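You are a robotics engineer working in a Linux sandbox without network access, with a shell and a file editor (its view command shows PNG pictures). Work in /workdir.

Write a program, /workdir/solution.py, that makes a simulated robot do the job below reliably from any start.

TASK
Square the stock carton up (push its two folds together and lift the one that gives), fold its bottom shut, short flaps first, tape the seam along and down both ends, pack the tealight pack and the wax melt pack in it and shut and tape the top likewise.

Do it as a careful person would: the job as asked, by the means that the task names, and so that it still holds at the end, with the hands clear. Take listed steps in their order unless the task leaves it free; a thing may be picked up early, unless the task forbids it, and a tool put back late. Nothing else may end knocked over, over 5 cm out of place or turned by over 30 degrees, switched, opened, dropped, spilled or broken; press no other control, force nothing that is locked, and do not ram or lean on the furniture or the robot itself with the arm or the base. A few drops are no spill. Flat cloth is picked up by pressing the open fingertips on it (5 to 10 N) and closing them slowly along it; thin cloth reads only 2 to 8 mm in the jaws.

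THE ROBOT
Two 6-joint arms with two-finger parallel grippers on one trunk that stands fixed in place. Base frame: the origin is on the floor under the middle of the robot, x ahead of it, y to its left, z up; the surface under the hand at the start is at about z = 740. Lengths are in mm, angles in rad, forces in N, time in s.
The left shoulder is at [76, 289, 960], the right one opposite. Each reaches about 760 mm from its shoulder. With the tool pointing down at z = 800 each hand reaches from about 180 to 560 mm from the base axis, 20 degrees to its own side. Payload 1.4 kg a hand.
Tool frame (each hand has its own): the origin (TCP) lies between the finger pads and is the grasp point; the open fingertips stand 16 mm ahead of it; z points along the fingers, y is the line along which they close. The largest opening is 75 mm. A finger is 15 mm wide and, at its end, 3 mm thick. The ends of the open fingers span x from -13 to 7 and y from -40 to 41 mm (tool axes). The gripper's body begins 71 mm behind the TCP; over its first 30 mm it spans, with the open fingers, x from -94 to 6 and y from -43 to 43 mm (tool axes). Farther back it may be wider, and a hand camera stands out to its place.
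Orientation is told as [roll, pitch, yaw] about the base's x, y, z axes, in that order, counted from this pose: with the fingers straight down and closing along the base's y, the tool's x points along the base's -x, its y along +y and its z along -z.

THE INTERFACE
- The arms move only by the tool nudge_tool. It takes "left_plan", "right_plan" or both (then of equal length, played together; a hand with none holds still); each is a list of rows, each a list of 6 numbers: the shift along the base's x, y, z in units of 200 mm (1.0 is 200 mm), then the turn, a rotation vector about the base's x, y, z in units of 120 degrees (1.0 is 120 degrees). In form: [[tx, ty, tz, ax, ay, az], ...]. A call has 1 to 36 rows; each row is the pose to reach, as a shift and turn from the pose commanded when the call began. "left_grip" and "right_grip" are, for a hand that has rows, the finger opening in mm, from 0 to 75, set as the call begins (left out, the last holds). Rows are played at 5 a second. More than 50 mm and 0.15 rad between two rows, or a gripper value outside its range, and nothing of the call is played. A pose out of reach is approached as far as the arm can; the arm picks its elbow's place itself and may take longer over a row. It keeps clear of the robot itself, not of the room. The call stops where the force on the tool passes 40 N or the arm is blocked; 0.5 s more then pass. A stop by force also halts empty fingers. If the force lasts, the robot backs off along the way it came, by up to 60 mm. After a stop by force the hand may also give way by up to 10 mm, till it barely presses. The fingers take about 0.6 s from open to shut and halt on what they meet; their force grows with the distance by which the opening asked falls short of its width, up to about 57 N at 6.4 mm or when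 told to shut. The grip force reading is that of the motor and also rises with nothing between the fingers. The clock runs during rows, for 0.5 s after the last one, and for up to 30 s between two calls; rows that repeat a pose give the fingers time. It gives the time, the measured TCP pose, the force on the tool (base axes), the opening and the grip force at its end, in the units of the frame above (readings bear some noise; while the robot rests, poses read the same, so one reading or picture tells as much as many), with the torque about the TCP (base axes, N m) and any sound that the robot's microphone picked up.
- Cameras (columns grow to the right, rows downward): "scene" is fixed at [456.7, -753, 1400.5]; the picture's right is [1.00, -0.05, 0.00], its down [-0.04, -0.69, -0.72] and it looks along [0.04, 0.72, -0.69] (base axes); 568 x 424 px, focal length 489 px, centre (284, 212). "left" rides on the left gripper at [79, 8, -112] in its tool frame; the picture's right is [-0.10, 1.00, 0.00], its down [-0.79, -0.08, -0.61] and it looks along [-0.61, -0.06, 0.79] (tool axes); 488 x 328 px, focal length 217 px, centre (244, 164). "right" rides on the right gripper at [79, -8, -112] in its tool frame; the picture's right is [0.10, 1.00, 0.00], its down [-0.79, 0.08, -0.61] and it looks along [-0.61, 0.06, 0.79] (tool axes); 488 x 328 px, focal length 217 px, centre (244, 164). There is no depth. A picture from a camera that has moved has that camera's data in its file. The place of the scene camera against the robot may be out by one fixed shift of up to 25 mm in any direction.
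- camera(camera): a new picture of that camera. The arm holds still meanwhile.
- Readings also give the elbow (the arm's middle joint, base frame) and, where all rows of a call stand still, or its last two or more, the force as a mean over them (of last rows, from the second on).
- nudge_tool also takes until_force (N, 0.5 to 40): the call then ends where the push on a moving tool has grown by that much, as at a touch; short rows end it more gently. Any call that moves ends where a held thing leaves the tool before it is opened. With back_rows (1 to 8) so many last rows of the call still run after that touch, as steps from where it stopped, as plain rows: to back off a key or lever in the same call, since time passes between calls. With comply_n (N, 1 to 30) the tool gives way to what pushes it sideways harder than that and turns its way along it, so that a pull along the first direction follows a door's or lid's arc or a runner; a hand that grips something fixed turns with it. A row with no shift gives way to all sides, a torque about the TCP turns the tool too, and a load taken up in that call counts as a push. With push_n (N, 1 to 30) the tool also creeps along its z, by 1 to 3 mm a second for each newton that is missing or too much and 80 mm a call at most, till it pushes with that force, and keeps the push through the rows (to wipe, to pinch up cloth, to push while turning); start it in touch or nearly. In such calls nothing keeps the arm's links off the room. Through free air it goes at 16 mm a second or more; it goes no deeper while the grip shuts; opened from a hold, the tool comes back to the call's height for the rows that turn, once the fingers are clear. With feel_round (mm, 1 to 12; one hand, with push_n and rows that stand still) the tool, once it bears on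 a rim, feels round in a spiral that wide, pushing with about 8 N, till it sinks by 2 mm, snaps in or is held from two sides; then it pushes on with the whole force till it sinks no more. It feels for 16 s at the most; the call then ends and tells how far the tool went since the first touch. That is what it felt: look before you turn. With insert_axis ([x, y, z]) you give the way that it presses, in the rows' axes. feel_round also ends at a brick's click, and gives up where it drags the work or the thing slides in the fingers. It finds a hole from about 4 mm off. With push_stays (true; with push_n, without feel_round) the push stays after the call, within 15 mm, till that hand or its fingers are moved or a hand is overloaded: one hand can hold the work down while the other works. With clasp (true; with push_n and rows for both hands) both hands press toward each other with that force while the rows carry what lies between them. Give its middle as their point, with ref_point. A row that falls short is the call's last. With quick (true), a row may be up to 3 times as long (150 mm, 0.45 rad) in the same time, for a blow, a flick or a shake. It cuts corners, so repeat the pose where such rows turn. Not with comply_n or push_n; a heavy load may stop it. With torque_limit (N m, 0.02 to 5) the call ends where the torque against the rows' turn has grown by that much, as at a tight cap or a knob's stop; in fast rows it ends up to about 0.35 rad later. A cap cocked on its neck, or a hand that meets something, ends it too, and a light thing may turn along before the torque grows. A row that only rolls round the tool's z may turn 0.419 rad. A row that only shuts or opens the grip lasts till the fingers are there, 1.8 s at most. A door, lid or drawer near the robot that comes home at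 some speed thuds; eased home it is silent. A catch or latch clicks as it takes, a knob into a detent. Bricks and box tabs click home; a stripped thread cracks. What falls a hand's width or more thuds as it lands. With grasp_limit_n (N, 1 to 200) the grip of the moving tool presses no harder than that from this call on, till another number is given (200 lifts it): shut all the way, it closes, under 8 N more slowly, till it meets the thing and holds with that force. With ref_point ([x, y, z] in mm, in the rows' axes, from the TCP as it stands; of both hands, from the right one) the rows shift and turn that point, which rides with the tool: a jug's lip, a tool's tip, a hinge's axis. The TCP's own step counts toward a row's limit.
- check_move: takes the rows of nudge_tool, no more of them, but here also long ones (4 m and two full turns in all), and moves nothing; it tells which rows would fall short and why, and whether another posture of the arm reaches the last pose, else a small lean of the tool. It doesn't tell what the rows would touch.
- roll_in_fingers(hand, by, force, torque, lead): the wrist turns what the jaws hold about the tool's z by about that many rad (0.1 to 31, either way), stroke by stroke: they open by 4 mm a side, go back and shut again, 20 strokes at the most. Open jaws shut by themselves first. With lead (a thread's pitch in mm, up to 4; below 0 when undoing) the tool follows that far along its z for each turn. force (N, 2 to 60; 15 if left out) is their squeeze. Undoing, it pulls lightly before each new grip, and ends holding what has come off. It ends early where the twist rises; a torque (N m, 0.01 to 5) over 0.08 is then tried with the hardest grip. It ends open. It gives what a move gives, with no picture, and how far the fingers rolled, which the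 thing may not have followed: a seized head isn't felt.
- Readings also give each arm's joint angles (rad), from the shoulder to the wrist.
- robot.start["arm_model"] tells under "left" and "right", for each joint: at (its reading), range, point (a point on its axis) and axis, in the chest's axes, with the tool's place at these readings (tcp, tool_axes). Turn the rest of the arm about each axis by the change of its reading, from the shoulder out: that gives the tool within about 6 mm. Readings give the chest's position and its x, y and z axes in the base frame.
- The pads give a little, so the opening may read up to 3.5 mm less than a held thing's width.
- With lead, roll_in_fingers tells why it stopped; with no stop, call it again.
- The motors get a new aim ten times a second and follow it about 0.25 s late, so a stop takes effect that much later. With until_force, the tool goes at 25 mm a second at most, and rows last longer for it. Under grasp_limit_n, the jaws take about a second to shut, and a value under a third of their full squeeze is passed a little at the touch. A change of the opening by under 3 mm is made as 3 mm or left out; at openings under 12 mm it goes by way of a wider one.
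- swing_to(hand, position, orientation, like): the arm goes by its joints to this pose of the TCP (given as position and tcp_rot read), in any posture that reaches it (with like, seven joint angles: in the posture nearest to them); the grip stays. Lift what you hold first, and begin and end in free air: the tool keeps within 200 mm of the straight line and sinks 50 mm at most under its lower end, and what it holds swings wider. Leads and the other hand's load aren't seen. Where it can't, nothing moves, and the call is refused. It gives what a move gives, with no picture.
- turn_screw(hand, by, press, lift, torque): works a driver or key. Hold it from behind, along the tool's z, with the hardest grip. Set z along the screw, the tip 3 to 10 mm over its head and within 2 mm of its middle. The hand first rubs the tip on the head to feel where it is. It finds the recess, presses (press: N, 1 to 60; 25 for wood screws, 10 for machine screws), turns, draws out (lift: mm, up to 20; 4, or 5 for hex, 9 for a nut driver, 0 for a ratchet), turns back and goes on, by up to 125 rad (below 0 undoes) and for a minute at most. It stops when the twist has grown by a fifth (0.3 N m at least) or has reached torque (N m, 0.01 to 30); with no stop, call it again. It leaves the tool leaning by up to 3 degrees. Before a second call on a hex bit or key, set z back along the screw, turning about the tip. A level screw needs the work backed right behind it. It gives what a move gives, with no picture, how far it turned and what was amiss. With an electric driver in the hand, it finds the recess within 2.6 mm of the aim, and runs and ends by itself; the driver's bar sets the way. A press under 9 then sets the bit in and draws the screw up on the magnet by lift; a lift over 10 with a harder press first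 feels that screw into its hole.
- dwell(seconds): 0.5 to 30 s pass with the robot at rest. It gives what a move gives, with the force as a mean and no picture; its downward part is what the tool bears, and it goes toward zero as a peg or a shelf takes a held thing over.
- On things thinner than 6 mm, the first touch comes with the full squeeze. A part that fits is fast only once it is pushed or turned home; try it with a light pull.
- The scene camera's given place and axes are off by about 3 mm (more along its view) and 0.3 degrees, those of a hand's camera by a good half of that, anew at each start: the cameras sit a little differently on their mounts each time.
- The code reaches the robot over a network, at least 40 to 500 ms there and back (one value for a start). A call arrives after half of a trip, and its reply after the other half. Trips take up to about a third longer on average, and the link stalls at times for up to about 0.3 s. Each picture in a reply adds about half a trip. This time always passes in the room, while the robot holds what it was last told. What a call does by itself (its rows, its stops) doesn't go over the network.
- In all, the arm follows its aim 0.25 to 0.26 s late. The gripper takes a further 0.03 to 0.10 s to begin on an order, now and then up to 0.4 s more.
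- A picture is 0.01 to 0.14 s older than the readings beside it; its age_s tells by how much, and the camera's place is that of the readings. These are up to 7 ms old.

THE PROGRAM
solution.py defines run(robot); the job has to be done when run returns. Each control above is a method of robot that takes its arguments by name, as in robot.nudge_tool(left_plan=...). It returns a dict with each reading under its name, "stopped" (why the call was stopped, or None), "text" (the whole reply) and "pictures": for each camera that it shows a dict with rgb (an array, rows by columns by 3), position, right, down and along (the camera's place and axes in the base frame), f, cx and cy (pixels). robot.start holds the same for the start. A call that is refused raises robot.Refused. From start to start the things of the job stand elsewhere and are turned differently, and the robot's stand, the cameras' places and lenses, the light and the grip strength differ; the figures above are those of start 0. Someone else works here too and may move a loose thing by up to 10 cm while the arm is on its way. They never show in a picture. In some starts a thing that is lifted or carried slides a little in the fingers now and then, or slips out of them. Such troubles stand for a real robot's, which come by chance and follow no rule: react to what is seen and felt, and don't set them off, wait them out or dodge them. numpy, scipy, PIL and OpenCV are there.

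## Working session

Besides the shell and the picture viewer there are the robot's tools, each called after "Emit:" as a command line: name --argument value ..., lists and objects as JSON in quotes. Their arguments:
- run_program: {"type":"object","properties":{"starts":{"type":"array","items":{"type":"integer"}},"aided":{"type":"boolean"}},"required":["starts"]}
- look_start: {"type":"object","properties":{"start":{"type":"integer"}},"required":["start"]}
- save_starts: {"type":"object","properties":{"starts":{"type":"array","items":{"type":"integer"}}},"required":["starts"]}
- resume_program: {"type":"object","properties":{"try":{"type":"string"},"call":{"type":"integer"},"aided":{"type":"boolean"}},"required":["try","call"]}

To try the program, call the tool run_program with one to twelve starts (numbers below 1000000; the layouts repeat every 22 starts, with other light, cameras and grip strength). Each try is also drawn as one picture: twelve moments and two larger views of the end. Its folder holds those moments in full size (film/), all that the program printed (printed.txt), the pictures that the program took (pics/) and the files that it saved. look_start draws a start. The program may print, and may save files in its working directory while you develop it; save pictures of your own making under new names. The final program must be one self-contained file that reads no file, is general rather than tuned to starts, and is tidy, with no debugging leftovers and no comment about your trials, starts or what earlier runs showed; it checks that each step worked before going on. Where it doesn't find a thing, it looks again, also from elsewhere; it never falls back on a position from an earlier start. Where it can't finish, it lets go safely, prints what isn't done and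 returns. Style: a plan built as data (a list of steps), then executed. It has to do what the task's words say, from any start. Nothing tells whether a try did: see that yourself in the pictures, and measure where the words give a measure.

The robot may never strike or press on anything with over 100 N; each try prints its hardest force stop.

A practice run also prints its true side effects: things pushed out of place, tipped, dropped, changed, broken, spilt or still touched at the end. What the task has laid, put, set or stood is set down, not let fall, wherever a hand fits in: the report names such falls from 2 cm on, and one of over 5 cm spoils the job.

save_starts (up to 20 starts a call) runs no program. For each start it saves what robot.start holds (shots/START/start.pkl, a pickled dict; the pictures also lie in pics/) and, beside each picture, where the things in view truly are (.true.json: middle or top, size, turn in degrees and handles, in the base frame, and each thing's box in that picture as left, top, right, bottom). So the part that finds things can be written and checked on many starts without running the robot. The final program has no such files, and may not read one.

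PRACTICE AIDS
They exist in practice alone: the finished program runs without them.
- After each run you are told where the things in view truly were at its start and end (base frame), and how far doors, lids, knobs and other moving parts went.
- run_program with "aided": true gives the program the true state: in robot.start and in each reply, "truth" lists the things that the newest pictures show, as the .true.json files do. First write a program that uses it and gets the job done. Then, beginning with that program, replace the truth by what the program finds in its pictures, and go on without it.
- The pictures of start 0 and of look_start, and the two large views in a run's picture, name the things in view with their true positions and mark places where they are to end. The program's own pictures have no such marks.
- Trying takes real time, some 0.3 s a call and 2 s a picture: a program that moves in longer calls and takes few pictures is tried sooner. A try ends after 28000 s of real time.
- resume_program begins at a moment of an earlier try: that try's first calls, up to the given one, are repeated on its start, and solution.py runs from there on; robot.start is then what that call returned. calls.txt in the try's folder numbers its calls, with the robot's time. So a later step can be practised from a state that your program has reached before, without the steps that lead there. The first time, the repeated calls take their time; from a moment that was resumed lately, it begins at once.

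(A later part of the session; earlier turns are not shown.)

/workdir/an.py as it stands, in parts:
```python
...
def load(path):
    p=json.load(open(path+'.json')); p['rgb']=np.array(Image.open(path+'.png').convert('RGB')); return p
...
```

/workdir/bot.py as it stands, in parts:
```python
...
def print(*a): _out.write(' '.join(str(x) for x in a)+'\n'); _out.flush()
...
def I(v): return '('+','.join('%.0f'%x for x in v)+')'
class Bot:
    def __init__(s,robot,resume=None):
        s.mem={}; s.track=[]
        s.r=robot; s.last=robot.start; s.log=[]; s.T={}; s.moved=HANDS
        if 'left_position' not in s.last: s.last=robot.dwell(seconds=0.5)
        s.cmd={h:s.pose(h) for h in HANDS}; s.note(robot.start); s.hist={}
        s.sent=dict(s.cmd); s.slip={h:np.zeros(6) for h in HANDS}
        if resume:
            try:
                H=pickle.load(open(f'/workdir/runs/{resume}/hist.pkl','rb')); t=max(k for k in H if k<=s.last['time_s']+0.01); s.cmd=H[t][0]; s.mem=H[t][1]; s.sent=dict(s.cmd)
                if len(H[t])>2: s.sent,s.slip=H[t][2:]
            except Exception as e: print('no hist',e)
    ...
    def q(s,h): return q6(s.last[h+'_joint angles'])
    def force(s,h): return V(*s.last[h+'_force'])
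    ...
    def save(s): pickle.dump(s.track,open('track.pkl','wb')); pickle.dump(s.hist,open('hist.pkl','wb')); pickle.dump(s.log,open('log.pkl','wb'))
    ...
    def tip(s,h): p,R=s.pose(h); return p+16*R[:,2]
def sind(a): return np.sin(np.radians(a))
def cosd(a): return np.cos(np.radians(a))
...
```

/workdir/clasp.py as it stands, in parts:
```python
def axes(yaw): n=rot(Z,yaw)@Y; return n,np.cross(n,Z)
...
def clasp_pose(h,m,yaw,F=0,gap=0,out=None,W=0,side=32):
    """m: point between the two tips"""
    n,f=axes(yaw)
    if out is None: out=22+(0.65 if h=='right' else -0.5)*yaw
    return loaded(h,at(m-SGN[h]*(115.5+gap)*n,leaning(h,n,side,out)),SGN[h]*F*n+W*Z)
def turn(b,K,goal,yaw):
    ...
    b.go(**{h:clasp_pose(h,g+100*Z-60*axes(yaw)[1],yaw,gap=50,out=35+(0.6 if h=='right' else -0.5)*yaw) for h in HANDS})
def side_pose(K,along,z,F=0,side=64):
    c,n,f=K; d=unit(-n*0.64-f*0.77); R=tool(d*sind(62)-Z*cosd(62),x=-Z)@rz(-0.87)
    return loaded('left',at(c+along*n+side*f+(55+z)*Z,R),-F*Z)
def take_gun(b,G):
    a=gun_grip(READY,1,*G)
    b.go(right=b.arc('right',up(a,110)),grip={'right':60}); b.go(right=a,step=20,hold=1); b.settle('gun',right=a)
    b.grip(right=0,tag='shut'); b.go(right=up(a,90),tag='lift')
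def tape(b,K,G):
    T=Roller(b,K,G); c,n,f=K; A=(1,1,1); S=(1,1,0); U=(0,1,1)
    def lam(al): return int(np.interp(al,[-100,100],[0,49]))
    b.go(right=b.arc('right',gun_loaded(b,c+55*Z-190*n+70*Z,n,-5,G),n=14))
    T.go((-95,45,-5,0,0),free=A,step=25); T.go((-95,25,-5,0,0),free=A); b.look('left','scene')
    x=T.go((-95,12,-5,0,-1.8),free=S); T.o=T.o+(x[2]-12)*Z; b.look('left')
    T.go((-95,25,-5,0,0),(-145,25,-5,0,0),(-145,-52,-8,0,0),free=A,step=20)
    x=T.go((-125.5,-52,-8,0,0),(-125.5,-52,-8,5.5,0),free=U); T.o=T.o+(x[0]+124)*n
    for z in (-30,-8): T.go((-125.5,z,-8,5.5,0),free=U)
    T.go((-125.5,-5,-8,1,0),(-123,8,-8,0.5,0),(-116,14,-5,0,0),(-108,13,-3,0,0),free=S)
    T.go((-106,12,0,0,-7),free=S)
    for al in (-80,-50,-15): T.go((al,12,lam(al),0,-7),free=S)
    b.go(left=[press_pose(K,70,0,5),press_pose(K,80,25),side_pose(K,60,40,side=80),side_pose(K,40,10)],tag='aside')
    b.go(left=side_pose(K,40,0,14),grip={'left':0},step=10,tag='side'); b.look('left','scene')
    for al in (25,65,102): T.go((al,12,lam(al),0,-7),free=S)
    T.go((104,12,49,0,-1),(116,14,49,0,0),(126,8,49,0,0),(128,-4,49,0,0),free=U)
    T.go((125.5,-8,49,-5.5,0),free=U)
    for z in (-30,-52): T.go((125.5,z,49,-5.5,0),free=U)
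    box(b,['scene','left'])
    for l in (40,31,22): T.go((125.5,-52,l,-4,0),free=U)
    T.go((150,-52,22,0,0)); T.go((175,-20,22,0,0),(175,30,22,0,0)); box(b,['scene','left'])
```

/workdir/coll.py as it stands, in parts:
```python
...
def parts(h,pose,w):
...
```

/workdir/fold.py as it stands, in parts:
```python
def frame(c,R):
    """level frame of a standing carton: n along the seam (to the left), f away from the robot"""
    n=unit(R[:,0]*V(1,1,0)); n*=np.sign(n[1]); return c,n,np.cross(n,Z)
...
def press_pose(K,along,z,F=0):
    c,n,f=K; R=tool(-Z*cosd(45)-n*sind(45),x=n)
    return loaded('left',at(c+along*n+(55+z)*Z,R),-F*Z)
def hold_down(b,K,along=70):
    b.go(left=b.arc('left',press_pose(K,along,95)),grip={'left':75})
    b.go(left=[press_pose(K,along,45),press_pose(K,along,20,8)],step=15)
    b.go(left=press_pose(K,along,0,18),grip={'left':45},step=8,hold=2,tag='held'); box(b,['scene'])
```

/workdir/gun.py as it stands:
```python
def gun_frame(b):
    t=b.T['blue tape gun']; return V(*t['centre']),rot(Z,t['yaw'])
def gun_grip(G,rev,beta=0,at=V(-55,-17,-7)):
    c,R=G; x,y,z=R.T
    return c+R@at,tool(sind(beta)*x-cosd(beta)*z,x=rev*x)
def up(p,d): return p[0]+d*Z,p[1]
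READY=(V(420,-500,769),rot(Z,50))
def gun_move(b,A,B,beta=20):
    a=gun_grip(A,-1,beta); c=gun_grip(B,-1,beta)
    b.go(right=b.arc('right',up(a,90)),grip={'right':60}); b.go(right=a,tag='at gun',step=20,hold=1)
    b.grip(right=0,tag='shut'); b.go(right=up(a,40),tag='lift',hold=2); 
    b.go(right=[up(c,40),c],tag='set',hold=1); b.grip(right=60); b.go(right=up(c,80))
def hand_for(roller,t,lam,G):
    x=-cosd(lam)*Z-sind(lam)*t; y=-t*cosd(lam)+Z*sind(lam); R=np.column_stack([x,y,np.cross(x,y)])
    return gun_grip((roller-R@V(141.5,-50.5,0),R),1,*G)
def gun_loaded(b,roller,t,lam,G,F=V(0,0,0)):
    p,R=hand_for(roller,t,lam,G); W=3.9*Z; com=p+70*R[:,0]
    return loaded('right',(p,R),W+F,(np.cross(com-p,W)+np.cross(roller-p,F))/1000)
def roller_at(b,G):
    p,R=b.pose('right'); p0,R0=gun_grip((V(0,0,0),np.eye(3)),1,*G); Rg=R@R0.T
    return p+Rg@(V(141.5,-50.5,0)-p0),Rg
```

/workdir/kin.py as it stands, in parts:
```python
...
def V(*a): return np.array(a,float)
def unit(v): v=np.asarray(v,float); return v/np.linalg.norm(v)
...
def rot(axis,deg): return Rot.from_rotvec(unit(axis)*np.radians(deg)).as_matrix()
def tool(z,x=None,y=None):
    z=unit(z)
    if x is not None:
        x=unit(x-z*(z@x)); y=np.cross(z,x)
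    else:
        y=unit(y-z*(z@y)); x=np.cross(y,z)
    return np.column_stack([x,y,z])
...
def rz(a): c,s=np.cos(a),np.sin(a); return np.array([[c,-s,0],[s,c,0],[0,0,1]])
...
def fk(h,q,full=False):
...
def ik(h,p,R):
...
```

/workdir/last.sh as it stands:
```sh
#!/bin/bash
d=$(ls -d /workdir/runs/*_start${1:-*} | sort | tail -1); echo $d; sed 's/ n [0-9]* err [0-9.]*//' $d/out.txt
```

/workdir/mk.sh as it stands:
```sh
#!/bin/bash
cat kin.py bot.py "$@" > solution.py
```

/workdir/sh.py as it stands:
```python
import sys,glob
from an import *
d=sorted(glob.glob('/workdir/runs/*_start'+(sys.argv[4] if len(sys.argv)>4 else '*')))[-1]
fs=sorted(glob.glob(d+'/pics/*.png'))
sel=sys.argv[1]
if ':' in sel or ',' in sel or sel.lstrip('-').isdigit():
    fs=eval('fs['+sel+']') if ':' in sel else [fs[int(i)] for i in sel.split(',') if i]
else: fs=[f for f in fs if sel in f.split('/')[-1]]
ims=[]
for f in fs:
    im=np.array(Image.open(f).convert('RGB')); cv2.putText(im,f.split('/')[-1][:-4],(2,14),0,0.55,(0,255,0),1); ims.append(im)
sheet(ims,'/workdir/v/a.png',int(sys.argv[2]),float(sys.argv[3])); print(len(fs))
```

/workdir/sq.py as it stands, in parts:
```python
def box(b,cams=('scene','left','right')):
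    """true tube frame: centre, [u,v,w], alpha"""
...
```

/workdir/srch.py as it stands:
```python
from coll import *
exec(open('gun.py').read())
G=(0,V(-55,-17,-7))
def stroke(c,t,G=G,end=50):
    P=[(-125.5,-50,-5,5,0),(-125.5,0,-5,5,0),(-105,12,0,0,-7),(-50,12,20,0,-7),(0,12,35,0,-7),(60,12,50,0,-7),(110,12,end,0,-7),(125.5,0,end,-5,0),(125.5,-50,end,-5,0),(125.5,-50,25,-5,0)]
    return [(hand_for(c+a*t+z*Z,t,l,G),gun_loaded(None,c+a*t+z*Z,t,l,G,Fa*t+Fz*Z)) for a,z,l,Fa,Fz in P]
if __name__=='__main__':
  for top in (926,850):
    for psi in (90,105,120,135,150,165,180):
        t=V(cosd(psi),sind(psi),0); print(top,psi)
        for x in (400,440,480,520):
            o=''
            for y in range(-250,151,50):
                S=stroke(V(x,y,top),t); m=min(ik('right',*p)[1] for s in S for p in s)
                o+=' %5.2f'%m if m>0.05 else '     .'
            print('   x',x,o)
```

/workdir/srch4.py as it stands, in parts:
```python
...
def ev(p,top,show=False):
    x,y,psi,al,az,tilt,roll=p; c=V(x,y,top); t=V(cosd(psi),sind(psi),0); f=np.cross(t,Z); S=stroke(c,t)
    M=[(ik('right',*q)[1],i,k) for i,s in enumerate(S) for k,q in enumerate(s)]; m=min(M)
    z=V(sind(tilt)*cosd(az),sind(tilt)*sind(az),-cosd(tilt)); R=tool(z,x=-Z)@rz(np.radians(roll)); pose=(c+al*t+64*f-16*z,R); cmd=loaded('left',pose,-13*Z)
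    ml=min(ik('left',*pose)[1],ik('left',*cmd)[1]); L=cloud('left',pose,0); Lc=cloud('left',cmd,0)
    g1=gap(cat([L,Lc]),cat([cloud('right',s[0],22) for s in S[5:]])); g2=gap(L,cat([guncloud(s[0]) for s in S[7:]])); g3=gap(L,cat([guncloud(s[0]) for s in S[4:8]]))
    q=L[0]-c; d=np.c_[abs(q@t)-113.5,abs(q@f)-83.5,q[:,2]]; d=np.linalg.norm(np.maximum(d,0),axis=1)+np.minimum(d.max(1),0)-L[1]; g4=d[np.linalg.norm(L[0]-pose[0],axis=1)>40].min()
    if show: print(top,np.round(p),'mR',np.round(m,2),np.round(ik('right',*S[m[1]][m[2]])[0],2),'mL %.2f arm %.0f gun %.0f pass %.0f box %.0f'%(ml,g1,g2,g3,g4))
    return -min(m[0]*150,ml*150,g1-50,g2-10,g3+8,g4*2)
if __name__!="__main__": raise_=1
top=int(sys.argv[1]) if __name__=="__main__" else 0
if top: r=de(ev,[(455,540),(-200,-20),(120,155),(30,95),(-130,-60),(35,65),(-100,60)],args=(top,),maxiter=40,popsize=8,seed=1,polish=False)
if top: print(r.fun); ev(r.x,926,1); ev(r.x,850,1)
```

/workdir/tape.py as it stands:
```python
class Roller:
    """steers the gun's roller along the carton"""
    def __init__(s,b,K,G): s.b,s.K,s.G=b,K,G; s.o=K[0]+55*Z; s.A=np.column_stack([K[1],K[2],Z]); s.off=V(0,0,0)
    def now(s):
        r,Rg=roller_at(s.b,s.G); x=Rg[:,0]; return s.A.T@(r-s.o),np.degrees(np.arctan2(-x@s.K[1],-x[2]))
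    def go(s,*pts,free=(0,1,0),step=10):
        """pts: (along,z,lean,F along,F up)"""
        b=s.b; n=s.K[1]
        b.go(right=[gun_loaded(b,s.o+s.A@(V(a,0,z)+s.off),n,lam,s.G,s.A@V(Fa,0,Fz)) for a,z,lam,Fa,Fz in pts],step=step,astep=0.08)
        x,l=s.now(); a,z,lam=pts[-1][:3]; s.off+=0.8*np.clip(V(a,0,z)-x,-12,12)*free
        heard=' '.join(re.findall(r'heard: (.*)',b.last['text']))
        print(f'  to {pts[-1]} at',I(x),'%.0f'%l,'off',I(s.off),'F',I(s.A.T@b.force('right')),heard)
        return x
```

```bash
cd /workdir && ./last.sh | tail -32; python3 sh.py '-4:' 2 1.1
```

```text
[lift] t=170.1 | R (392,-558,846) e(-6,-5,-6) F(0,-1,-7) w22
[held] t=179.7 | L (408,6,927) e(61,-49,81) F(-1,1,20) w45
  box (481,-52,870) u (79,-61,0) v (0,-0,-100) a 87.6 bb=87 fb=90 lb=90 rb=95
  box (481,-52,870) u (79,-61,0) v (0,-0,-100) a 87.6 bb=87 fb=90 lb=90 rb=95
  to (-95, 45, -5, 0, 0) at (-95,4,49) -5 off (0,-3,-3) F (-8,6,0) 
  to (-95, 25, -5, 0, 0) at (-93,1,25) -6 off (-2,-4,-4) F (-7,5,-2) 
  to (-95, 12, -5, 0, -1.8) at (-94,0,12) -5 off (-2,-4,-4) F (0,-0,-2) 
  to (-145, -52, -8, 0, 0) at (-145,-1,-52) -9 off (-2,-3,-3) F (-4,5,-2) 
  to (-125.5, -52, -8, 5.5, 0) at (-125,-3,-53) -9 off (-2,-1,-2) F (-12,4,-3) rip
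  to (-125.5, -30, -8, 5.5, 0) at (-124,-1,-33) -10 off (-2,-0,-0) F (-5,-1,-8) rip
  to (-125.5, -8, -8, 5.5, 0) at (-124,1,-9) -10 off (-2,-1,0) F (-5,-1,-8) rip
  to (-108, 13, -3, 0, 0) at (-110,3,17) -4 off (-1,-3,0) F (-7,4,-2) 
  to (-106, 12, 0, 0, -7) at (-103,-6,8) -2 off (-3,2,0) F (-6,3,4) rip
  to (-80, 12, 4, 0, -7) at (-84,-5,9) 3 off (0,6,0) F (-5,2,6) rip
  to (-50, 12, 12, 0, -7) at (-52,4,10) 11 off (2,3,0) F (-4,4,4) rip
  to (-15, 12, 20, 0, -7) at (-14,0,11) 19 off (1,2,0) F (-3,3,3) rip
[aside] t=214.6 | L (489,40,944) e(2,3,1) F(0,1,2) w45
[side] t=217.0 | L (494,44,933) e(21,-17,74) F(-0,3,18) w0
  to (25, 12, 30, 0, -7) at (22,-1,12) 30 off (3,3,0) F (-2,1,3) rip
  to (65, 12, 40, 0, -7) at (64,-3,13) 40 off (4,5,0) F (-2,-2,2) rip
  to (102, 12, 49, 0, -7) at (101,5,14) 49 off (5,1,0) F (-3,-3,3) 
  to (128, -4, 49, 0, 0) at (131,4,1) 49 off (5,-2,-4) F (-1,1,0) 
  to (125.5, -8, 49, -5.5, 0) at (85,-21,2) 55 off (5,7,-12) F (1,-0,2) 
  to (125.5, -30, 49, -5.5, 0) at (85,-15,-28) 55 off (5,17,-14) F (1,0,-1) 
  to (125.5, -52, 49, -5.5, 0) at (85,-4,-54) 55 off (5,20,-13) F (1,-1,0) 
  box (502,-87,870) u (82,-57,-0) v (-0,0,-100) a 87.7 bb=90 fb=90 lb=90
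  to (125.5, -52, 40, -4, 0) at (92,9,-53) 45 off (5,14,-12) F (0,-1,-8) 
  to (125.5, -52, 31, -4, 0) at (91,6,-51) 36 off (5,8,-13) F (1,3,-8) 
  to (125.5, -52, 22, -4, 0) at (91,10,-50) 27 off (5,0,-14) F (2,4,-6) 
  to (150, -52, 22, 0, 0) at (156,1,-65) 22 off (5,-0,-14) F (-0,5,-4) snap
  to (175, 30, 22, 0, 0) at (182,3,20) 21 off (5,-3,-14) F (-0,1,-7) 
  box (502,-88,870) u (82,-57,0) v (0,0,-100) a 87.7 bb=90 fb=90 lb=90
4
```

View /workdir/v/a.png

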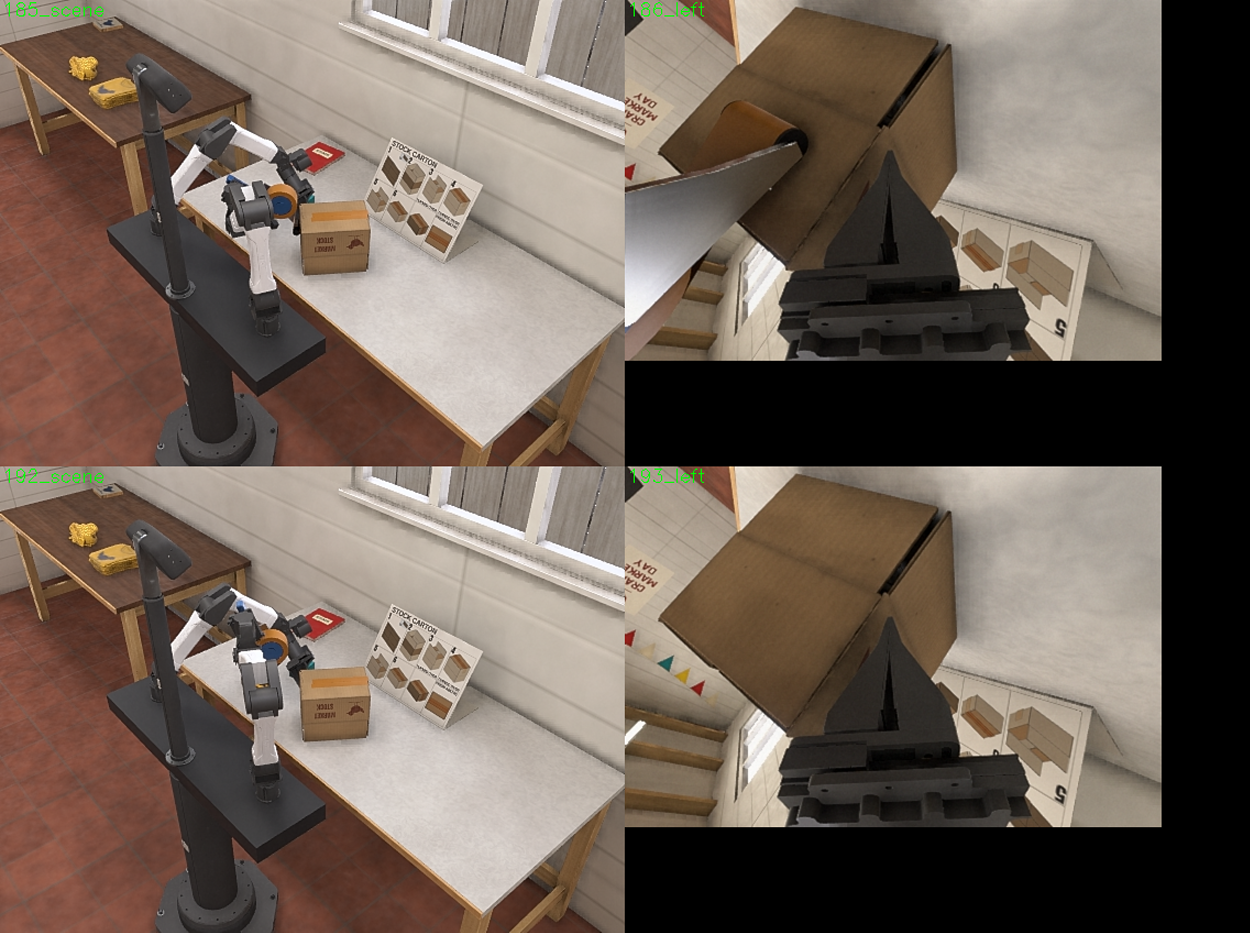

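```bash
cd /workdir && sed -n '125,162p' runs/042_start9/calls.txt | tr '\n' ';' ; python3 - <<'E'
s=open('/workdir/clasp.py').read()
i=s.index("    b.go(left=[press_pose(K,70,0,5)")
s=s[:i]+'''    tape2(b,K,G,T)
def tape2(b,K,G,T):
    c,n,f=K; A=(1,1,1); S=(1,1,0); U=(0,1,1)
    def lam(al): return int(np.interp(al,[-100,100],[0,49]))
    def see(): box(b,['left']); print('     tip',I(T.A.T@(b.tip('left')-T.o)),'F',I(T.A.T@b.force('left')),'w',b.last['right_grip_width'],[t['centre'] for k,t in b.T.items() if 'gun' in k])
    b.go(left=[press_pose(K,70,0,5),press_pose(K,80,25),side_pose(K,60,40,side=80),side_pose(K,35,10)],tag='aside')
    b.go(left=side_pose(K,35,0,3),grip={'left':0},step=10,hold=2); see()
    b.go(left=side_pose(K,35,0,20),step=10,tag='side'); see()
    for al in (25,65,85,102): T.go((al,12,lam(al),0,-7),free=S); see()
    T.go((104,12,49,0,-1),(116,14,49,0,0),(126,8,49,0,0),(128,-4,49,0,0),free=U); see()
    T.go((125.5,-8,49,-5,0),free=U); see()
    for z in (-30,-52): T.go((125.5,z,49,-5,0),free=U); see()
    for l in (40,31,22): T.go((125.5,-52,l,-4,0),free=U)
    T.go((150,-52,22,0,0)); T.go((175,-20,22,0,0),(175,30,22,0,0)); box(b,['scene','left'])
'''
s=s.replace("def side_pose(K,along,z,F=0,side=64)","def side_pose(K,along,z,F=0,side=54)").replace("sind(62)-Z*cosd(62)","sind(56)-Z*cosd(56)").replace("(55+z)*Z,R),-F*Z)","(55+z)*Z,R),-F*(Z+0.1*f))")
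open('/workdir/clasp.py','w').write(s)
E
cat > e4.py <<'E'
def run(robot):
    b=Bot(robot,'042_start9')
    K=(V(481,-52,870.4),)+axes(52.3); G=(0,V(-55,-17,-7)); T=Roller(b,K,G); T.off=V(1,2,0); T.o=T.o-K[1]
    tape2(b,K,G,T)
    b.save()
E
./mk.sh sq.py fold.py gun.py tape.py clasp.py e4.py
```

```text
125 189.4 s nudge_tool;126 190.8 s nudge_tool;127 192.1 s nudge_tool;128 192.1 s camera;129 192.3 s camera;130 193.7 s nudge_tool;131 193.8 s camera;132 196.4 s nudge_tool;133 198.4 s nudge_tool;134 199.7 s nudge_tool;135 200.9 s nudge_tool;136 203.5 s nudge_tool;137 205.3 s nudge_tool;138 206.8 s nudge_tool;139 208.8 s nudge_tool;140 210.8 s nudge_tool;141 214.6 s nudge_tool;142 217.0 s nudge_tool;143 217.1 s camera;144 217.3 s camera;145 219.5 s nudge_tool;146 221.8 s nudge_tool;147 223.8 s nudge_tool;148 226.8 s nudge_tool;149 228.2 s nudge_tool;150 229.6 s nudge_tool;151 230.9 s nudge_tool;152 231.1 s camera;153 231.2 s camera;154 232.7 s nudge_tool;155 234.1 s nudge_tool;156 235.5 s nudge_tool;157 237.3 s nudge_tool;158 240.2 s nudge_tool;159 240.3 s camera;160 240.4 s camera;
```

Emit:
resume_program --try "042_start9" --call 140 --aided true

```text
start 9: the program crashed; ended at 229 s after 14 calls; force stops 0; side effects: wk carton back bottom is still touched; wk tape gun is still touched; picture: runs/043_start9/film.png
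truly, at the start (base frame, mm): stock carton middle [473.0, -70.0, 742.0], turned -90.0 degrees; tealight pack middle [422.0, 255.0, 760.0], turned 95.0 degrees; stock carton inside top [428.0, -70.0, 823.0], turned -90.0 degrees; wax melt pack middle [617.0, 223.0, 758.0], turned -167.0 degrees; blue tape gun middle [502.0, -491.0, 769.0], turned 10.0 degrees; stock carton back bottom flap middle [382.0, -230.0, 751.0], turned to 0.0 degrees (shut 90.0, open 0.0); stock carton back wall middle [473.0, -230.0, 751.0], turned to 178.0 degrees (shut 90.0, open 0.0); stock carton back top flap middle [564.0, -230.0, 751.0], turned to 0.0 degrees (shut 90.0, open 0.0)
truly, at the end (base frame, mm): stock carton middle [423.0, -129.0, 871.0], turned -36.0 degrees; stock carton inside top [471.0, -63.0, 916.0], turned -36.0 degrees; wax melt pack middle [617.0, 223.0, 758.0], turned -167.0 degrees; stock carton back bottom flap middle [500.0, -33.0, 922.0], turned to 90.4 degrees (shut 90.0, open 0.0); stock carton back wall middle [524.0, -1.0, 871.0], turned to 92.3 degrees (shut 90.0, open 0.0); blue tape gun middle [324.0, 89.0, 1033.0], turned -36.0 degrees; stock carton left bottom flap middle [415.0, -24.0, 918.0], turned to 90.9 degrees (shut 90.0, open 0.0); stock carton front bottom flap middle [447.0, -96.0, 922.0], turned to 90.3 degrees (shut 90.0, open 0.0); stock carton left wall middle [383.0, 1.0, 871.0], turned to 87.7 degrees (shut 90.0, open 0.0); stock carton back top flap middle [525.0, 1.0, 780.0], turned to -2.8 degrees (shut 90.0, open 0.0); stock carton front top flap middle [424.0, -127.0, 780.0], turned to 3.7 degrees (shut 90.0, open 0.0); carton leaflet middle [867.0, -150.0, 873.0], turned -90.0 degrees
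truly, parts that move: stock carton back bottom flap turns from 90 (shut) to 0 (open) degrees: 0 at the start, 0 to 90.4 on the way, 90.4 at the end; stock carton back wall turns from 90 (shut) to 0 (open) degrees: 178 at the start, 91.9 to 178 on the way, 92.3 at the end; stock carton back top flap turns from 90 (shut) to 0 (open) degrees: 0 at the start, -2.8 to 1.7 on the way, -2.8 at the end; stock carton front bottom flap turns from 90 (shut) to 0 (open) degrees: 46.9 at the start, 46.9 to 90.4 on the way, 90.3 at the end; stock carton right bottom flap turns from 90 (shut) to 0 (open) degrees: 94.8 at the start, 94.7 to 94.8 on the way, 94.7 at the end; stock carton left bottom flap turns from 90 (shut) to 0 (open) degrees: 89.3 at the start, 89.2 to 90.9 on the way, 90.9 at the end; stock carton right wall turns from 90 (shut) to 0 (open) degrees: 88.1 at the start, 87.6 to 88.1 on the way, 87.7 at the end; stock carton front top flap turns from 90 (shut) to 0 (open) degrees: 0.5 at the start, 0.3 to 3.7 on the way, 3.7 at the end
Traceback (most recent call last):
  File "solution.py", line 373, in run
    tape2(b,K,G,T)
    ~~~~~^^^^^^^^^
  File "solution.py", line 365, in tape2
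    T.go((104,12,49,0,-1),(116,14,49,0,0),(126,8,49,0,0),(128,-4,49,0,0),free=U); see()
    ~~~~^^^^^^^^^^^^^^^^^^^^^^^^^^^^^^^^^^^^^^^^^^^^^^^^^^^^^^^^^^^^^^^^^^^^^^^^
  File "solution.py", line 316, in go
    b.go(right=[gun_loaded(b,s.o+s.A@(V(a,0,z)+s.off),n,lam,s.G,s.A@V(Fa,0,Fz)) for a,z,lam,Fa,Fz in pts],step=step,astep=0.08)
    ~~~~^^^^^^^^^^^^^^^^^^^^^^^^^^^^^^^^^^^^^^^^^^^^^^^^^^^^^^^^^^^^^^^^^^^^^^^^^^^^^^^^^^^^^^^^^^^^^^^^^^^^^^^^^^^^^^^^^^^^^^^
  File "solution.py", line 123, in go
    s.show('REACH'); s.save(); raise RuntimeError('reach')
                               ^^^^^^^^^^^^^^^^^^^^^^^^^^^
RuntimeError: reach
```

```bash
cd /workdir && ./last.sh | grep -v '^  box' | tail -32; ./last.sh | grep box | cut -c1-40 | uniq; python3 sh.py '-10:' 4 0.7
```

```text
/workdir/runs/043_start9
[aside] t=214.3 | L (489,32,951) e(3,7,7) F(-2,4,2) w45
     tip (32,55,5) F (-2,3,6) w 21.8 [[490.0, -62.0, 1086.0]]
[side] t=218.7 | L (488,26,933) e(36,-31,97) F(-0,2,21) w0
     tip (34,57,-1) F (1,1,21) w 21.8 [[489.0, -62.0, 1086.0]]
  to (25, 12, 30, 0, -7) at (67,-10,11) 36 off (-9,10,0) F (-2,5,4) rip, rip
     tip (35,56,-1) F (1,1,21) w 21.8 [[388.0, 10.0, 1080.0]]
  to (65, 12, 40, 0, -7) at (93,-6,12) 47 off (-18,14,0) F (-3,-4,3) rip, rip
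     tip (35,56,-1) F (2,1,20) w 21.8 [[352.0, 47.0, 1069.0]]
  to (85, 12, 45, 0, -7) at (104,-2,12) 53 off (-28,16,0) F (-1,-6,2) 
     tip (35,56,-1) F (1,1,21) w 21.8 [[334.0, 67.0, 1061.0]]
  to (102, 12, 49, 0, -7) at (131,-25,-45) 53 off (-37,26,0) F (-1,-3,-3) 
     tip (34,55,-1) F (1,1,22) w 21.8 [[313.0, 79.0, 997.0]]
[REACH] t=228.7 | R (289,126,1057) e(-43,19,-59) F(-1,-2,-6) w22
     > right hand out of reach, approached as far as the arm can: row 5 (row 5: the arm would meet the other arm; short by 6.0 mm and 0.017 rad)
  box (474,-64,871) u (81,-59,-0) v (0,0
  box (474,-64,871) u (81,-59,-0) v (-0,
  box (473,-65,871) u (81,-59,-0) v (-0,
6
```

View /workdir/v/a.png

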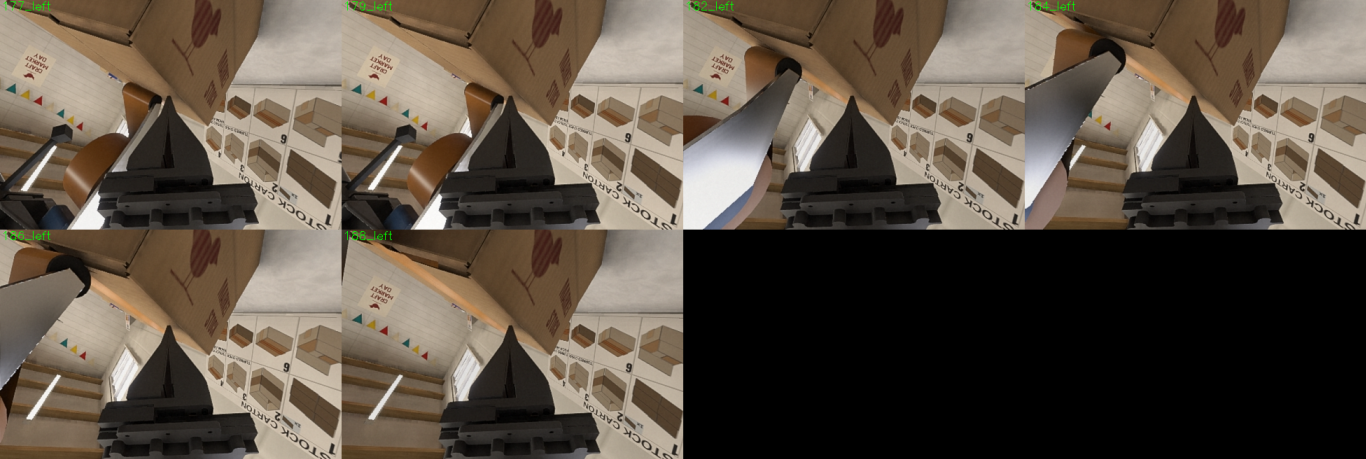

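```bash
cd /workdir && python3 - <<'E'
s=open('bot.py').read()
s=s.replace("t=max(k for k in H if k<=s.last['time_s']+0.01)","t=max(k for k in H if k<=s.last['time_s']+0.55); print('resume',t,s.last['time_s'])")
open('bot.py','w').write(s)
s=open('clasp.py').read()
s=s.replace("""    b.go(left=[press_pose(K,70,0,5),press_pose(K,80,25),side_pose(K,60,40,side=80),side_pose(K,35,10)],tag='aside')
    b.go(left=side_pose(K,35,0,3),grip={'left':0},step=10,hold=2); see()
""","""    see(); b.go(left=[press_pose(K,70,0,3),press_pose(K,75,30)],step=15); see()
    b.go(left=[side_pose(K,60,50,side=80),side_pose(K,35,25)],grip={'left':0},tag='aside'); see()
    b.go(left=side_pose(K,35,0,3),step=10,hold=1); see()
""")
open('clasp.py','w').write(s)
E
./mk.sh sq.py fold.py gun.py tape.py clasp.py e4.py
```

```text
(no output)
```

Emit:
resume_program --try "042_start9" --call 140 --aided true

```text
start 9: the program crashed; ended at 232 s after 18 calls; force stops 0; side effects: wk carton back bottom is still touched; wk tape gun is still touched; picture: runs/044_start9/film.png
truly, at the start (base frame, mm): stock carton middle [473.0, -70.0, 742.0], turned -90.0 degrees; tealight pack middle [422.0, 255.0, 760.0], turned 95.0 degrees; stock carton inside top [428.0, -70.0, 823.0], turned -90.0 degrees; wax melt pack middle [617.0, 223.0, 758.0], turned -167.0 degrees; blue tape gun middle [502.0, -491.0, 769.0], turned 10.0 degrees; stock carton back bottom flap middle [382.0, -230.0, 751.0], turned to 0.0 degrees (shut 90.0, open 0.0); stock carton back wall middle [473.0, -230.0, 751.0], turned to 178.0 degrees (shut 90.0, open 0.0); stock carton back top flap middle [564.0, -230.0, 751.0], turned to 0.0 degrees (shut 90.0, open 0.0)
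truly, at the end (base frame, mm): stock carton middle [427.0, -117.0, 871.0], turned -37.0 degrees; stock carton inside top [477.0, -52.0, 916.0], turned -37.0 degrees; wax melt pack middle [617.0, 223.0, 758.0], turned -167.0 degrees; stock carton back bottom flap middle [507.0, -23.0, 922.0], turned to 90.4 degrees (shut 90.0, open 0.0); stock carton left bottom flap middle [422.0, -11.0, 917.0], turned to 91.0 degrees (shut 90.0, open 0.0); stock carton back wall middle [532.0, 10.0, 871.0], turned to 92.3 degrees (shut 90.0, open 0.0); blue tape gun middle [328.0, 67.0, 1075.0], turned -35.0 degrees; stock carton front bottom flap middle [452.0, -84.0, 922.0], turned to 90.3 degrees (shut 90.0, open 0.0); stock carton left wall middle [391.0, 15.0, 871.0], turned to 87.7 degrees (shut 90.0, open 0.0); stock carton back top flap middle [532.0, 10.0, 780.0], turned to -0.4 degrees (shut 90.0, open 0.0); stock carton front top flap middle [428.0, -116.0, 780.0], turned to 1.8 degrees (shut 90.0, open 0.0); carton leaflet middle [867.0, -150.0, 873.0], turned -90.0 degrees
truly, parts that move: stock carton back bottom flap turns from 90 (shut) to 0 (open) degrees: 0 at the start, 0 to 90.4 on the way, 90.4 at the end; stock carton back wall turns from 90 (shut) to 0 (open) degrees: 178 at the start, 92.3 to 178 on the way, 92.3 at the end; stock carton back top flap turns from 90 (shut) to 0 (open) degrees: 0 at the start, -0.4 to 0.1 on the way, -0.4 at the end; stock carton left bottom flap turns from 90 (shut) to 0 (open) degrees: 90.8 at the start, 90.8 to 91 on the way, 91 at the end; stock carton left wall turns from 90 (shut) to 0 (open) degrees: 87.7 at the start, 87.7 to 87.7 on the way, 87.7 at the end; stock carton front bottom flap turns from 90 (shut) to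 0 (open) degrees: 90.4 at the start, 90.3 to 90.4 on the way, 90.3 at the end; stock carton front top flap turns from 90 (shut) to 0 (open) degrees: 1.5 at the start, 1.3 to 1.8 on the way, 1.8 at the end
Traceback (most recent call last):
  File "solution.py", line 374, in run
    tape2(b,K,G,T)
    ~~~~~^^^^^^^^^
  File "solution.py", line 366, in tape2
    T.go((104,12,49,0,-1),(116,14,49,0,0),(126,8,49,0,0),(128,-4,49,0,0),free=U); see()
    ~~~~^^^^^^^^^^^^^^^^^^^^^^^^^^^^^^^^^^^^^^^^^^^^^^^^^^^^^^^^^^^^^^^^^^^^^^^^
  File "solution.py", line 316, in go
    b.go(right=[gun_loaded(b,s.o+s.A@(V(a,0,z)+s.off),n,lam,s.G,s.A@V(Fa,0,Fz)) for a,z,lam,Fa,Fz in pts],step=step,astep=0.08)
    ~~~~^^^^^^^^^^^^^^^^^^^^^^^^^^^^^^^^^^^^^^^^^^^^^^^^^^^^^^^^^^^^^^^^^^^^^^^^^^^^^^^^^^^^^^^^^^^^^^^^^^^^^^^^^^^^^^^^^^^^^^^
  File "solution.py", line 123, in go
    s.show('REACH'); s.save(); raise RuntimeError('reach')
                               ^^^^^^^^^^^^^^^^^^^^^^^^^^^
RuntimeError: reach
```

```bash
cd /workdir && ./last.sh | sed 's/ u (.*//' | uniq; python3 sh.py '-9:' 3 0.8
```

```text
/workdir/runs/044_start9
resume 210.8 210.7
  box (480,-53,870)
     tip (83,0,-10) F (2,-1,19) w 21.8 [[490.0, -63.0, 1086.0]]
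  box (480,-53,870)
     tip (75,-1,31) F (1,1,-4) w 21.8 [[490.0, -63.0, 1086.0]]
[aside] t=216.4 | L (484,26,957) e(-2,1,-2) F(-8,2,-0) w0
  box (480,-53,871)
     tip (38,54,22) F (8,-3,-0) w 21.8 [[490.0, -63.0, 1086.0]]
  box (480,-53,871)
     tip (34,54,5) F (-1,1,7) w 21.8 [[490.0, -63.0, 1086.0]]
[side] t=221.2 | L (486,26,933) e(34,-32,97) F(1,2,21) w0
  box (479,-53,871)
     tip (36,54,-2) F (0,2,21) w 21.8 [[489.0, -62.0, 1086.0]]
  to (25, 12, 30, 0, -7) at (23,-0,10) 29 off (3,2,0) F (-1,3,3) rip
  box (479,-53,871)
     tip (36,54,-2) F (-0,2,21) w 21.8 [[441.0, -24.0, 1084.0]]
  to (65, 12, 40, 0, -7) at (67,-0,11) 39 off (1,3,0) F (-2,-1,2) rip
  box (479,-53,871)
     tip (36,54,-2) F (-0,1,21) w 21.8 [[387.0, 18.0, 1078.0]]
  to (85, 12, 45, 0, -7) at (81,0,12) 45 off (4,2,0) F (-1,0,4) rip
  box (479,-53,871)
     tip (36,54,-2) F (2,1,21) w 21.8 [[366.0, 37.0, 1072.0]]
  to (102, 12, 49, 0, -7) at (100,0,12) 49 off (6,2,0) F (-0,-1,1) rip
  box (479,-53,870)
     tip (36,54,-2) F (1,2,21) w 21.8 [[342.0, 54.0, 1066.0]]
[REACH] t=231.6 | R (294,104,1104) e(12,-10,-8) F(-0,-4,-9) w22
     > right hand out of reach, approached as far as the arm can: row 8 (row 8: the arm would meet the other arm; short by 3.0 mm and 0.0 rad)
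9
```

View /workdir/v/a.png

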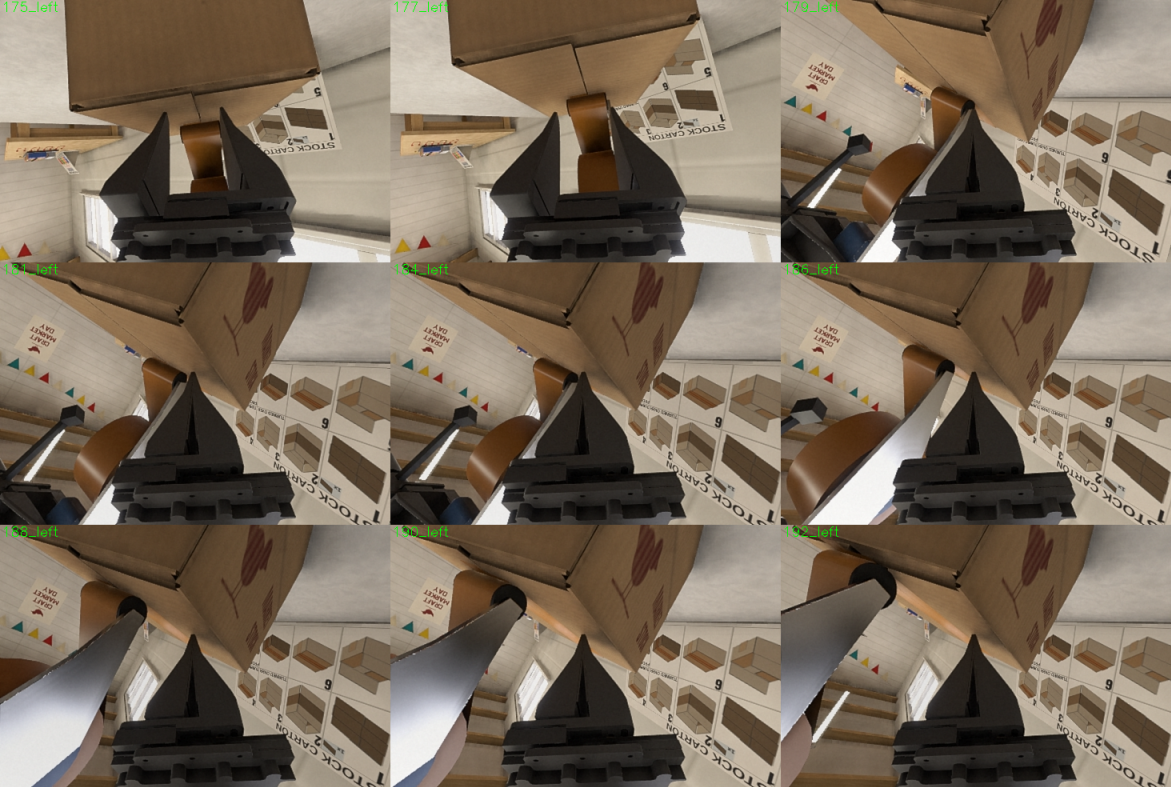

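```bash
cd /workdir && cat > t1.py <<'E'
from srch2 import *
import pickle
def P(h,q,w):
    p=fk(h,q); d=parts(h,p,w); _,_,J,_=fk(h,q,True); d['upper']=(seg(J[1],J[2],10),40); return d
def sd(p,a,b):
    t=np.clip((p-a)@(b-a)/((b-a)@(b-a)),0,1); return np.linalg.norm(p-a-t*(b-a))
for run,idx,ks in (('041',-1,(5,6)),('043',-1,(3,4)),('044',-1,(6,7)),('042',-9,(6,9,11)),('042',-8,(0,))):
    T=pickle.load(open(f'runs/{run}_start9/track.pkl','rb'))
    L=[t for t in T if t[0]=='left'][-1]; R=T[idx]
    for k in ks:
      o=''
      for nm,ql in(('cmd',L[1][-1]),('meas',L[2])):
        k=min(k,len(R[1])-1)
        A,B=P('left',ql,0),P('right',R[1][k],22)
        d=sorted((round(np.linalg.norm(q[:,None]-p[None],axis=2).min()-r-s),a,b) for a,(q,r) in A.items() for b,(p,s) in B.items())
        J=fk('left',ql,True)[2]; p=fk('right',R[1][k])[0]
        o+=f' | {nm} {d[0]} tcp-upper {sd(p,J[1],J[2]):.0f} tcp-fore {sd(p,J[2],J[3]):.0f}'
      print(run,k,len(R[1]),o)
E
python3 t1.py
```

```text
041 5 11  | cmd (57, 'forearm', 't+') tcp-upper 119 tcp-fore 106 | meas (65, 'forearm', 't+') tcp-upper 132 tcp-fore 112
041 6 11  | cmd (53, 'upper', 't+') tcp-upper 114 tcp-fore 104 | meas (61, 'forearm', 't+') tcp-upper 126 tcp-fore 108
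043 3 13  | cmd (58, 'forearm', 't+') tcp-upper 163 tcp-fore 106 | meas (71, 'forearm', 't-') tcp-upper 188 tcp-fore 117
043 4 13  | cmd (57, 'forearm', 't+') tcp-upper 161 tcp-fore 106 | meas (67, 'forearm', 't+') tcp-upper 186 tcp-fore 113
044 6 12  | cmd (61, 'forearm', 't+') tcp-upper 129 tcp-fore 110 | meas (67, 'forearm', 't+') tcp-upper 148 tcp-fore 113
044 7 12  | cmd (60, 'forearm', 't+') tcp-upper 125 tcp-fore 109 | meas (64, 'forearm', 't+') tcp-upper 142 tcp-fore 111
042 6 12  | cmd (80, 'forearm', 't+') tcp-upper 149 tcp-fore 129 | meas (84, 'forearm', 't+') tcp-upper 163 tcp-fore 132
042 9 12  | cmd (74, 'forearm', 't+') tcp-upper 137 tcp-fore 122 | meas (79, 'forearm', 't+') tcp-upper 150 tcp-fore 126
042 11 12  | cmd (74, 'forearm', 't+') tcp-upper 138 tcp-fore 122 | meas (81, 'forearm', 't+') tcp-upper 152 tcp-fore 128
042 0 4  | cmd (79, 'forearm', 't+') tcp-upper 146 tcp-fore 126 | meas (87, 'forearm', 't+') tcp-upper 161 tcp-fore 133
```

```bash
cd /workdir && sed -i 's/al\*t+64\*f/al*t+55*f/; s/-13\*Z/-18*Z-1.8*f/; s/min(m\[0\]\*150,ml\*150,g1-50,g2-10,g3+8,g4\*2)/min(m[0]*220,ml*200,g1-58,g2-10,g3+12,g4*2)/; s/(455,540),(-200,-20),(120,155),(30,95),(-130,-60),(35,65)/(465,500),(-200,-20),(120,152),(0,95),(-130,-60),(35,64)/' srch4.py && (timeout 500 python3 srch4.py 926 & timeout 500 python3 srch4.py 850; wait)
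```

```text
-39.459032980770594
926 [ 486. -109.  150.   22.  -89.   61.  -91.] mR [ 0.31 11.    0.  ] [ 1.09 -0.29  2.74 -0.88  1.62 -0.84] mL 0.52 arm 108 gun 62 pass 27 box 25
850 [ 486. -109.  150.   22.  -89.   61.  -91.] mR [-0. 12.  1.] [ 1.09  0.12  2.86 -1.54  1.62 -0.87] mL 0.60 arm 108 gun 62 pass 27 box 25
-36.60130670822937
926 [465. -22. 145.  26. -86.  63. -85.] mR [ 0.53 12.    1.  ] [ 1.31  0.09  2.37 -1.01  1.91 -0.87] mL 0.50 arm 81 gun 51 pass 25 box 26
850 [465. -22. 145.  26. -86.  63. -85.] mR [ 0.17 12.    1.  ] [ 1.31  0.36  2.46 -1.37  1.91 -0.87] mL 0.50 arm 96 gun 51 pass 25 box 26
```

```bash
cd /workdir && cat > t1.py <<'E'
from srch4 import *
HANDS=('left','right')
def at(tip,R,off=(0,0,16)): return tip-R@V(*off),R
exec(open('fold.py').read()); exec(open('clasp.py').read())
for p,top in (((475,-75,147,25,-88,62,-85),926),((475,-75,144,25,-91,62,-85),926),((475,-75,150,25,-85,62,-85),926),((470,-25,144,25,-88,62,-85),850),((470,-25,141,25,-91,62,-85),850),((470,-25,147,25,-85,62,-85),850)):
    ev(p,top,1)
    print('   clasp',[[round(float(min(ik(h,*clasp_pose(h,V(p[0],p[1],top-45),p[2]-90+3,F,g,out=o))[1] for F,g in((9,0),(0,20)))),2) for o in O] for h,O in (('right',(45,55,62)),('left',(-10,0,10)))])
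E
python3 t1.py; python3 - <<'E'
s=open('/workdir/clasp.py').read()
s=s.replace("d=unit(-n*0.64-f*0.77); R=tool(d*sind(56)-Z*cosd(56),x=-Z)@rz(-0.87)","d=-n*cosd(54)-f*sind(54); R=tool(d*sind(62)-Z*cosd(62),x=-Z)@rz(-1.48)").replace("side=54","side=55")
s=s.replace("side_pose(K,35,","side_pose(K,25,").replace("side_pose(K,25,0,20)","side_pose(K,25,0,18)")
s=s.replace("def see(): box(b,['left']); print","def see(): print")
open('/workdir/clasp.py','w').write(s)
E
cat > e4.py <<'E'
def run(robot):
    b=Bot(robot,'034_start9')
    K=frame(*box(b)[:2]); turn(b,K,(475,-75),55)
    K=frame(*box(b)[:2]); G=(0,V(-55,-17,-7)); dry=K[1][0]>-0.3
    if dry: K=(V(475,-75,871),)+axes(57); print('!! dry')
    gun_move(b,(V(502,-491,769),rot(Z,10)),READY)
    take_gun(b,G); hold_down(b,K)
    if not dry: K=frame(*box(b)[:2])
    b.save()
    tape(b,K,G)
    b.save()
E
./mk.sh sq.py fold.py gun.py tape.py clasp.py e4.py; python3 dry.py runs/034_start9 8 | head -20
```

```text
926 [475 -75 147  25 -88  62 -85] mR [0.43 1.   1.  ] [ 0.    0.6   1.46 -0.46  0.46  0.27] mL 0.56 arm 105 gun 59 pass 25 box 26
   clasp [[-0.05, 0.13, 0.35], [0.35, 0.27, 0.18]]
926 [475 -75 144  25 -91  62 -85] mR [0.47 1.   1.  ] [-0.01  0.55  1.54 -0.49  0.51  0.27] mL 0.53 arm 88 gun 59 pass 25 box 26
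   clasp [[0.0, 0.29, 0.37], [0.42, 0.34, 0.26]]
926 [475 -75 150  25 -85  62 -85] mR [0.38 1.   1.  ] [ 0.01  0.64  1.38 -0.42  0.42  0.27] mL 0.59 arm 110 gun 59 pass 25 box 26
   clasp [[-0.1, 0.0, 0.29], [0.28, 0.2, 0.1]]
850 [470 -25 144  25 -88  62 -85] mR [ 0.18 12.    1.  ] [ 1.3   0.38  2.44 -1.36  1.92 -0.87] mL 0.51 arm 89 gun 48 pass 25 box 27
   clasp [[0.08, 0.47, 0.42], [0.53, 0.44, 0.35]]
850 [470 -25 141  25 -91  62 -85] mR [ 0.21 12.    1.  ] [ 1.3   0.42  2.36 -1.32  1.98 -0.87] mL 0.49 arm 74 gun 32 pass 25 box 27
   clasp [[0.23, 0.49, 0.45], [0.6, 0.52, 0.43]]
850 [470 -25 147  25 -85  62 -85] mR [ 0.14 12.    1.  ] [ 1.28  0.34  2.51 -1.39  1.86 -0.87] mL 0.54 arm 100 gun 52 pass 25 box 27
   clasp [[0.0, 0.35, 0.4], [0.45, 0.37, 0.27]]
!! dry
dry ok
```

Emit:
resume_program --try "034_start9" --call 92 --aided true

```text
start 9: the program ran to its end; ended at 245 s after 67 calls; force stops 0; side effects: wk carton back bottom is still touched; wk tape gun is still touched; picture: runs/045_start9/film.png
truly, at the start (base frame, mm): stock carton middle [473.0, -70.0, 742.0], turned -90.0 degrees; tealight pack middle [422.0, 255.0, 760.0], turned 95.0 degrees; stock carton inside top [428.0, -70.0, 823.0], turned -90.0 degrees; wax melt pack middle [617.0, 223.0, 758.0], turned -167.0 degrees; blue tape gun middle [502.0, -491.0, 769.0], turned 10.0 degrees; stock carton back bottom flap middle [382.0, -230.0, 751.0], turned to 0.0 degrees (shut 90.0, open 0.0); stock carton back wall middle [473.0, -230.0, 751.0], turned to 178.0 degrees (shut 90.0, open 0.0); stock carton back top flap middle [564.0, -230.0, 751.0], turned to 0.0 degrees (shut 90.0, open 0.0)
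truly, at the end (base frame, mm): stock carton middle [426.0, -143.0, 871.0], turned -29.0 degrees; stock carton inside top [465.0, -72.0, 916.0], turned -29.0 degrees; wax melt pack middle [617.0, 223.0, 758.0], turned -167.0 degrees; stock carton back bottom flap middle [490.0, -39.0, 922.0], turned to 90.1 degrees (shut 90.0, open 0.0); stock carton back wall middle [510.0, -3.0, 871.0], turned to 92.4 degrees (shut 90.0, open 0.0); blue tape gun middle [301.0, 19.0, 1084.0], turned -29.0 degrees; stock carton left bottom flap middle [404.0, -41.0, 918.0], turned to 90.0 degrees (shut 90.0, open 0.0); stock carton front bottom flap middle [445.0, -108.0, 922.0], turned to 90.2 degrees (shut 90.0, open 0.0); stock carton left wall middle [370.0, -20.0, 871.0], turned to 87.6 degrees (shut 90.0, open 0.0); stock carton back top flap middle [510.0, -3.0, 780.0], turned to -0.3 degrees (shut 90.0, open 0.0); stock carton left top flap middle [370.0, -20.0, 784.0], turned to 1.2 degrees (shut 90.0, open 0.0); stock carton front top flap middle [426.0, -142.0, 780.0], turned to 2.0 degrees (shut 90.0, open 0.0); carton leaflet middle [867.0, -150.0, 873.0], turned -90.0 degrees
truly, parts that move: stock carton back bottom flap turns from 90 (shut) to 0 (open) degrees: 0 at the start, 0 to 90.1 on the way, 90.1 at the end; stock carton back wall turns from 90 (shut) to 0 (open) degrees: 178 at the start, 91.9 to 178 on the way, 92.4 at the end; stock carton back top flap turns from 90 (shut) to 0 (open) degrees: 0 at the start, -0.3 to 1.7 on the way, -0.3 at the end; stock carton front bottom flap turns from 90 (shut) to 0 (open) degrees: 46.9 at the start, 46.9 to 90.3 on the way, 90.2 at the end; stock carton right bottom flap turns from 90 (shut) to 0 (open) degrees: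 94.8 at the start, 94.8 to 94.8 on the way, 94.8 at the end; stock carton left bottom flap turns from 90 (shut) to 0 (open) degrees: 89.3 at the start, 89.2 to 90 on the way, 90 at the end; stock carton right wall turns from 90 (shut) to 0 (open) degrees: 88.1 at the start, 87.6 to 88.1 on the way, 87.6 at the end; stock carton front top flap turns from 90 (shut) to 0 (open) degrees: 0.5 at the start, -1.1 to 2 on the way, 2 at the end
```

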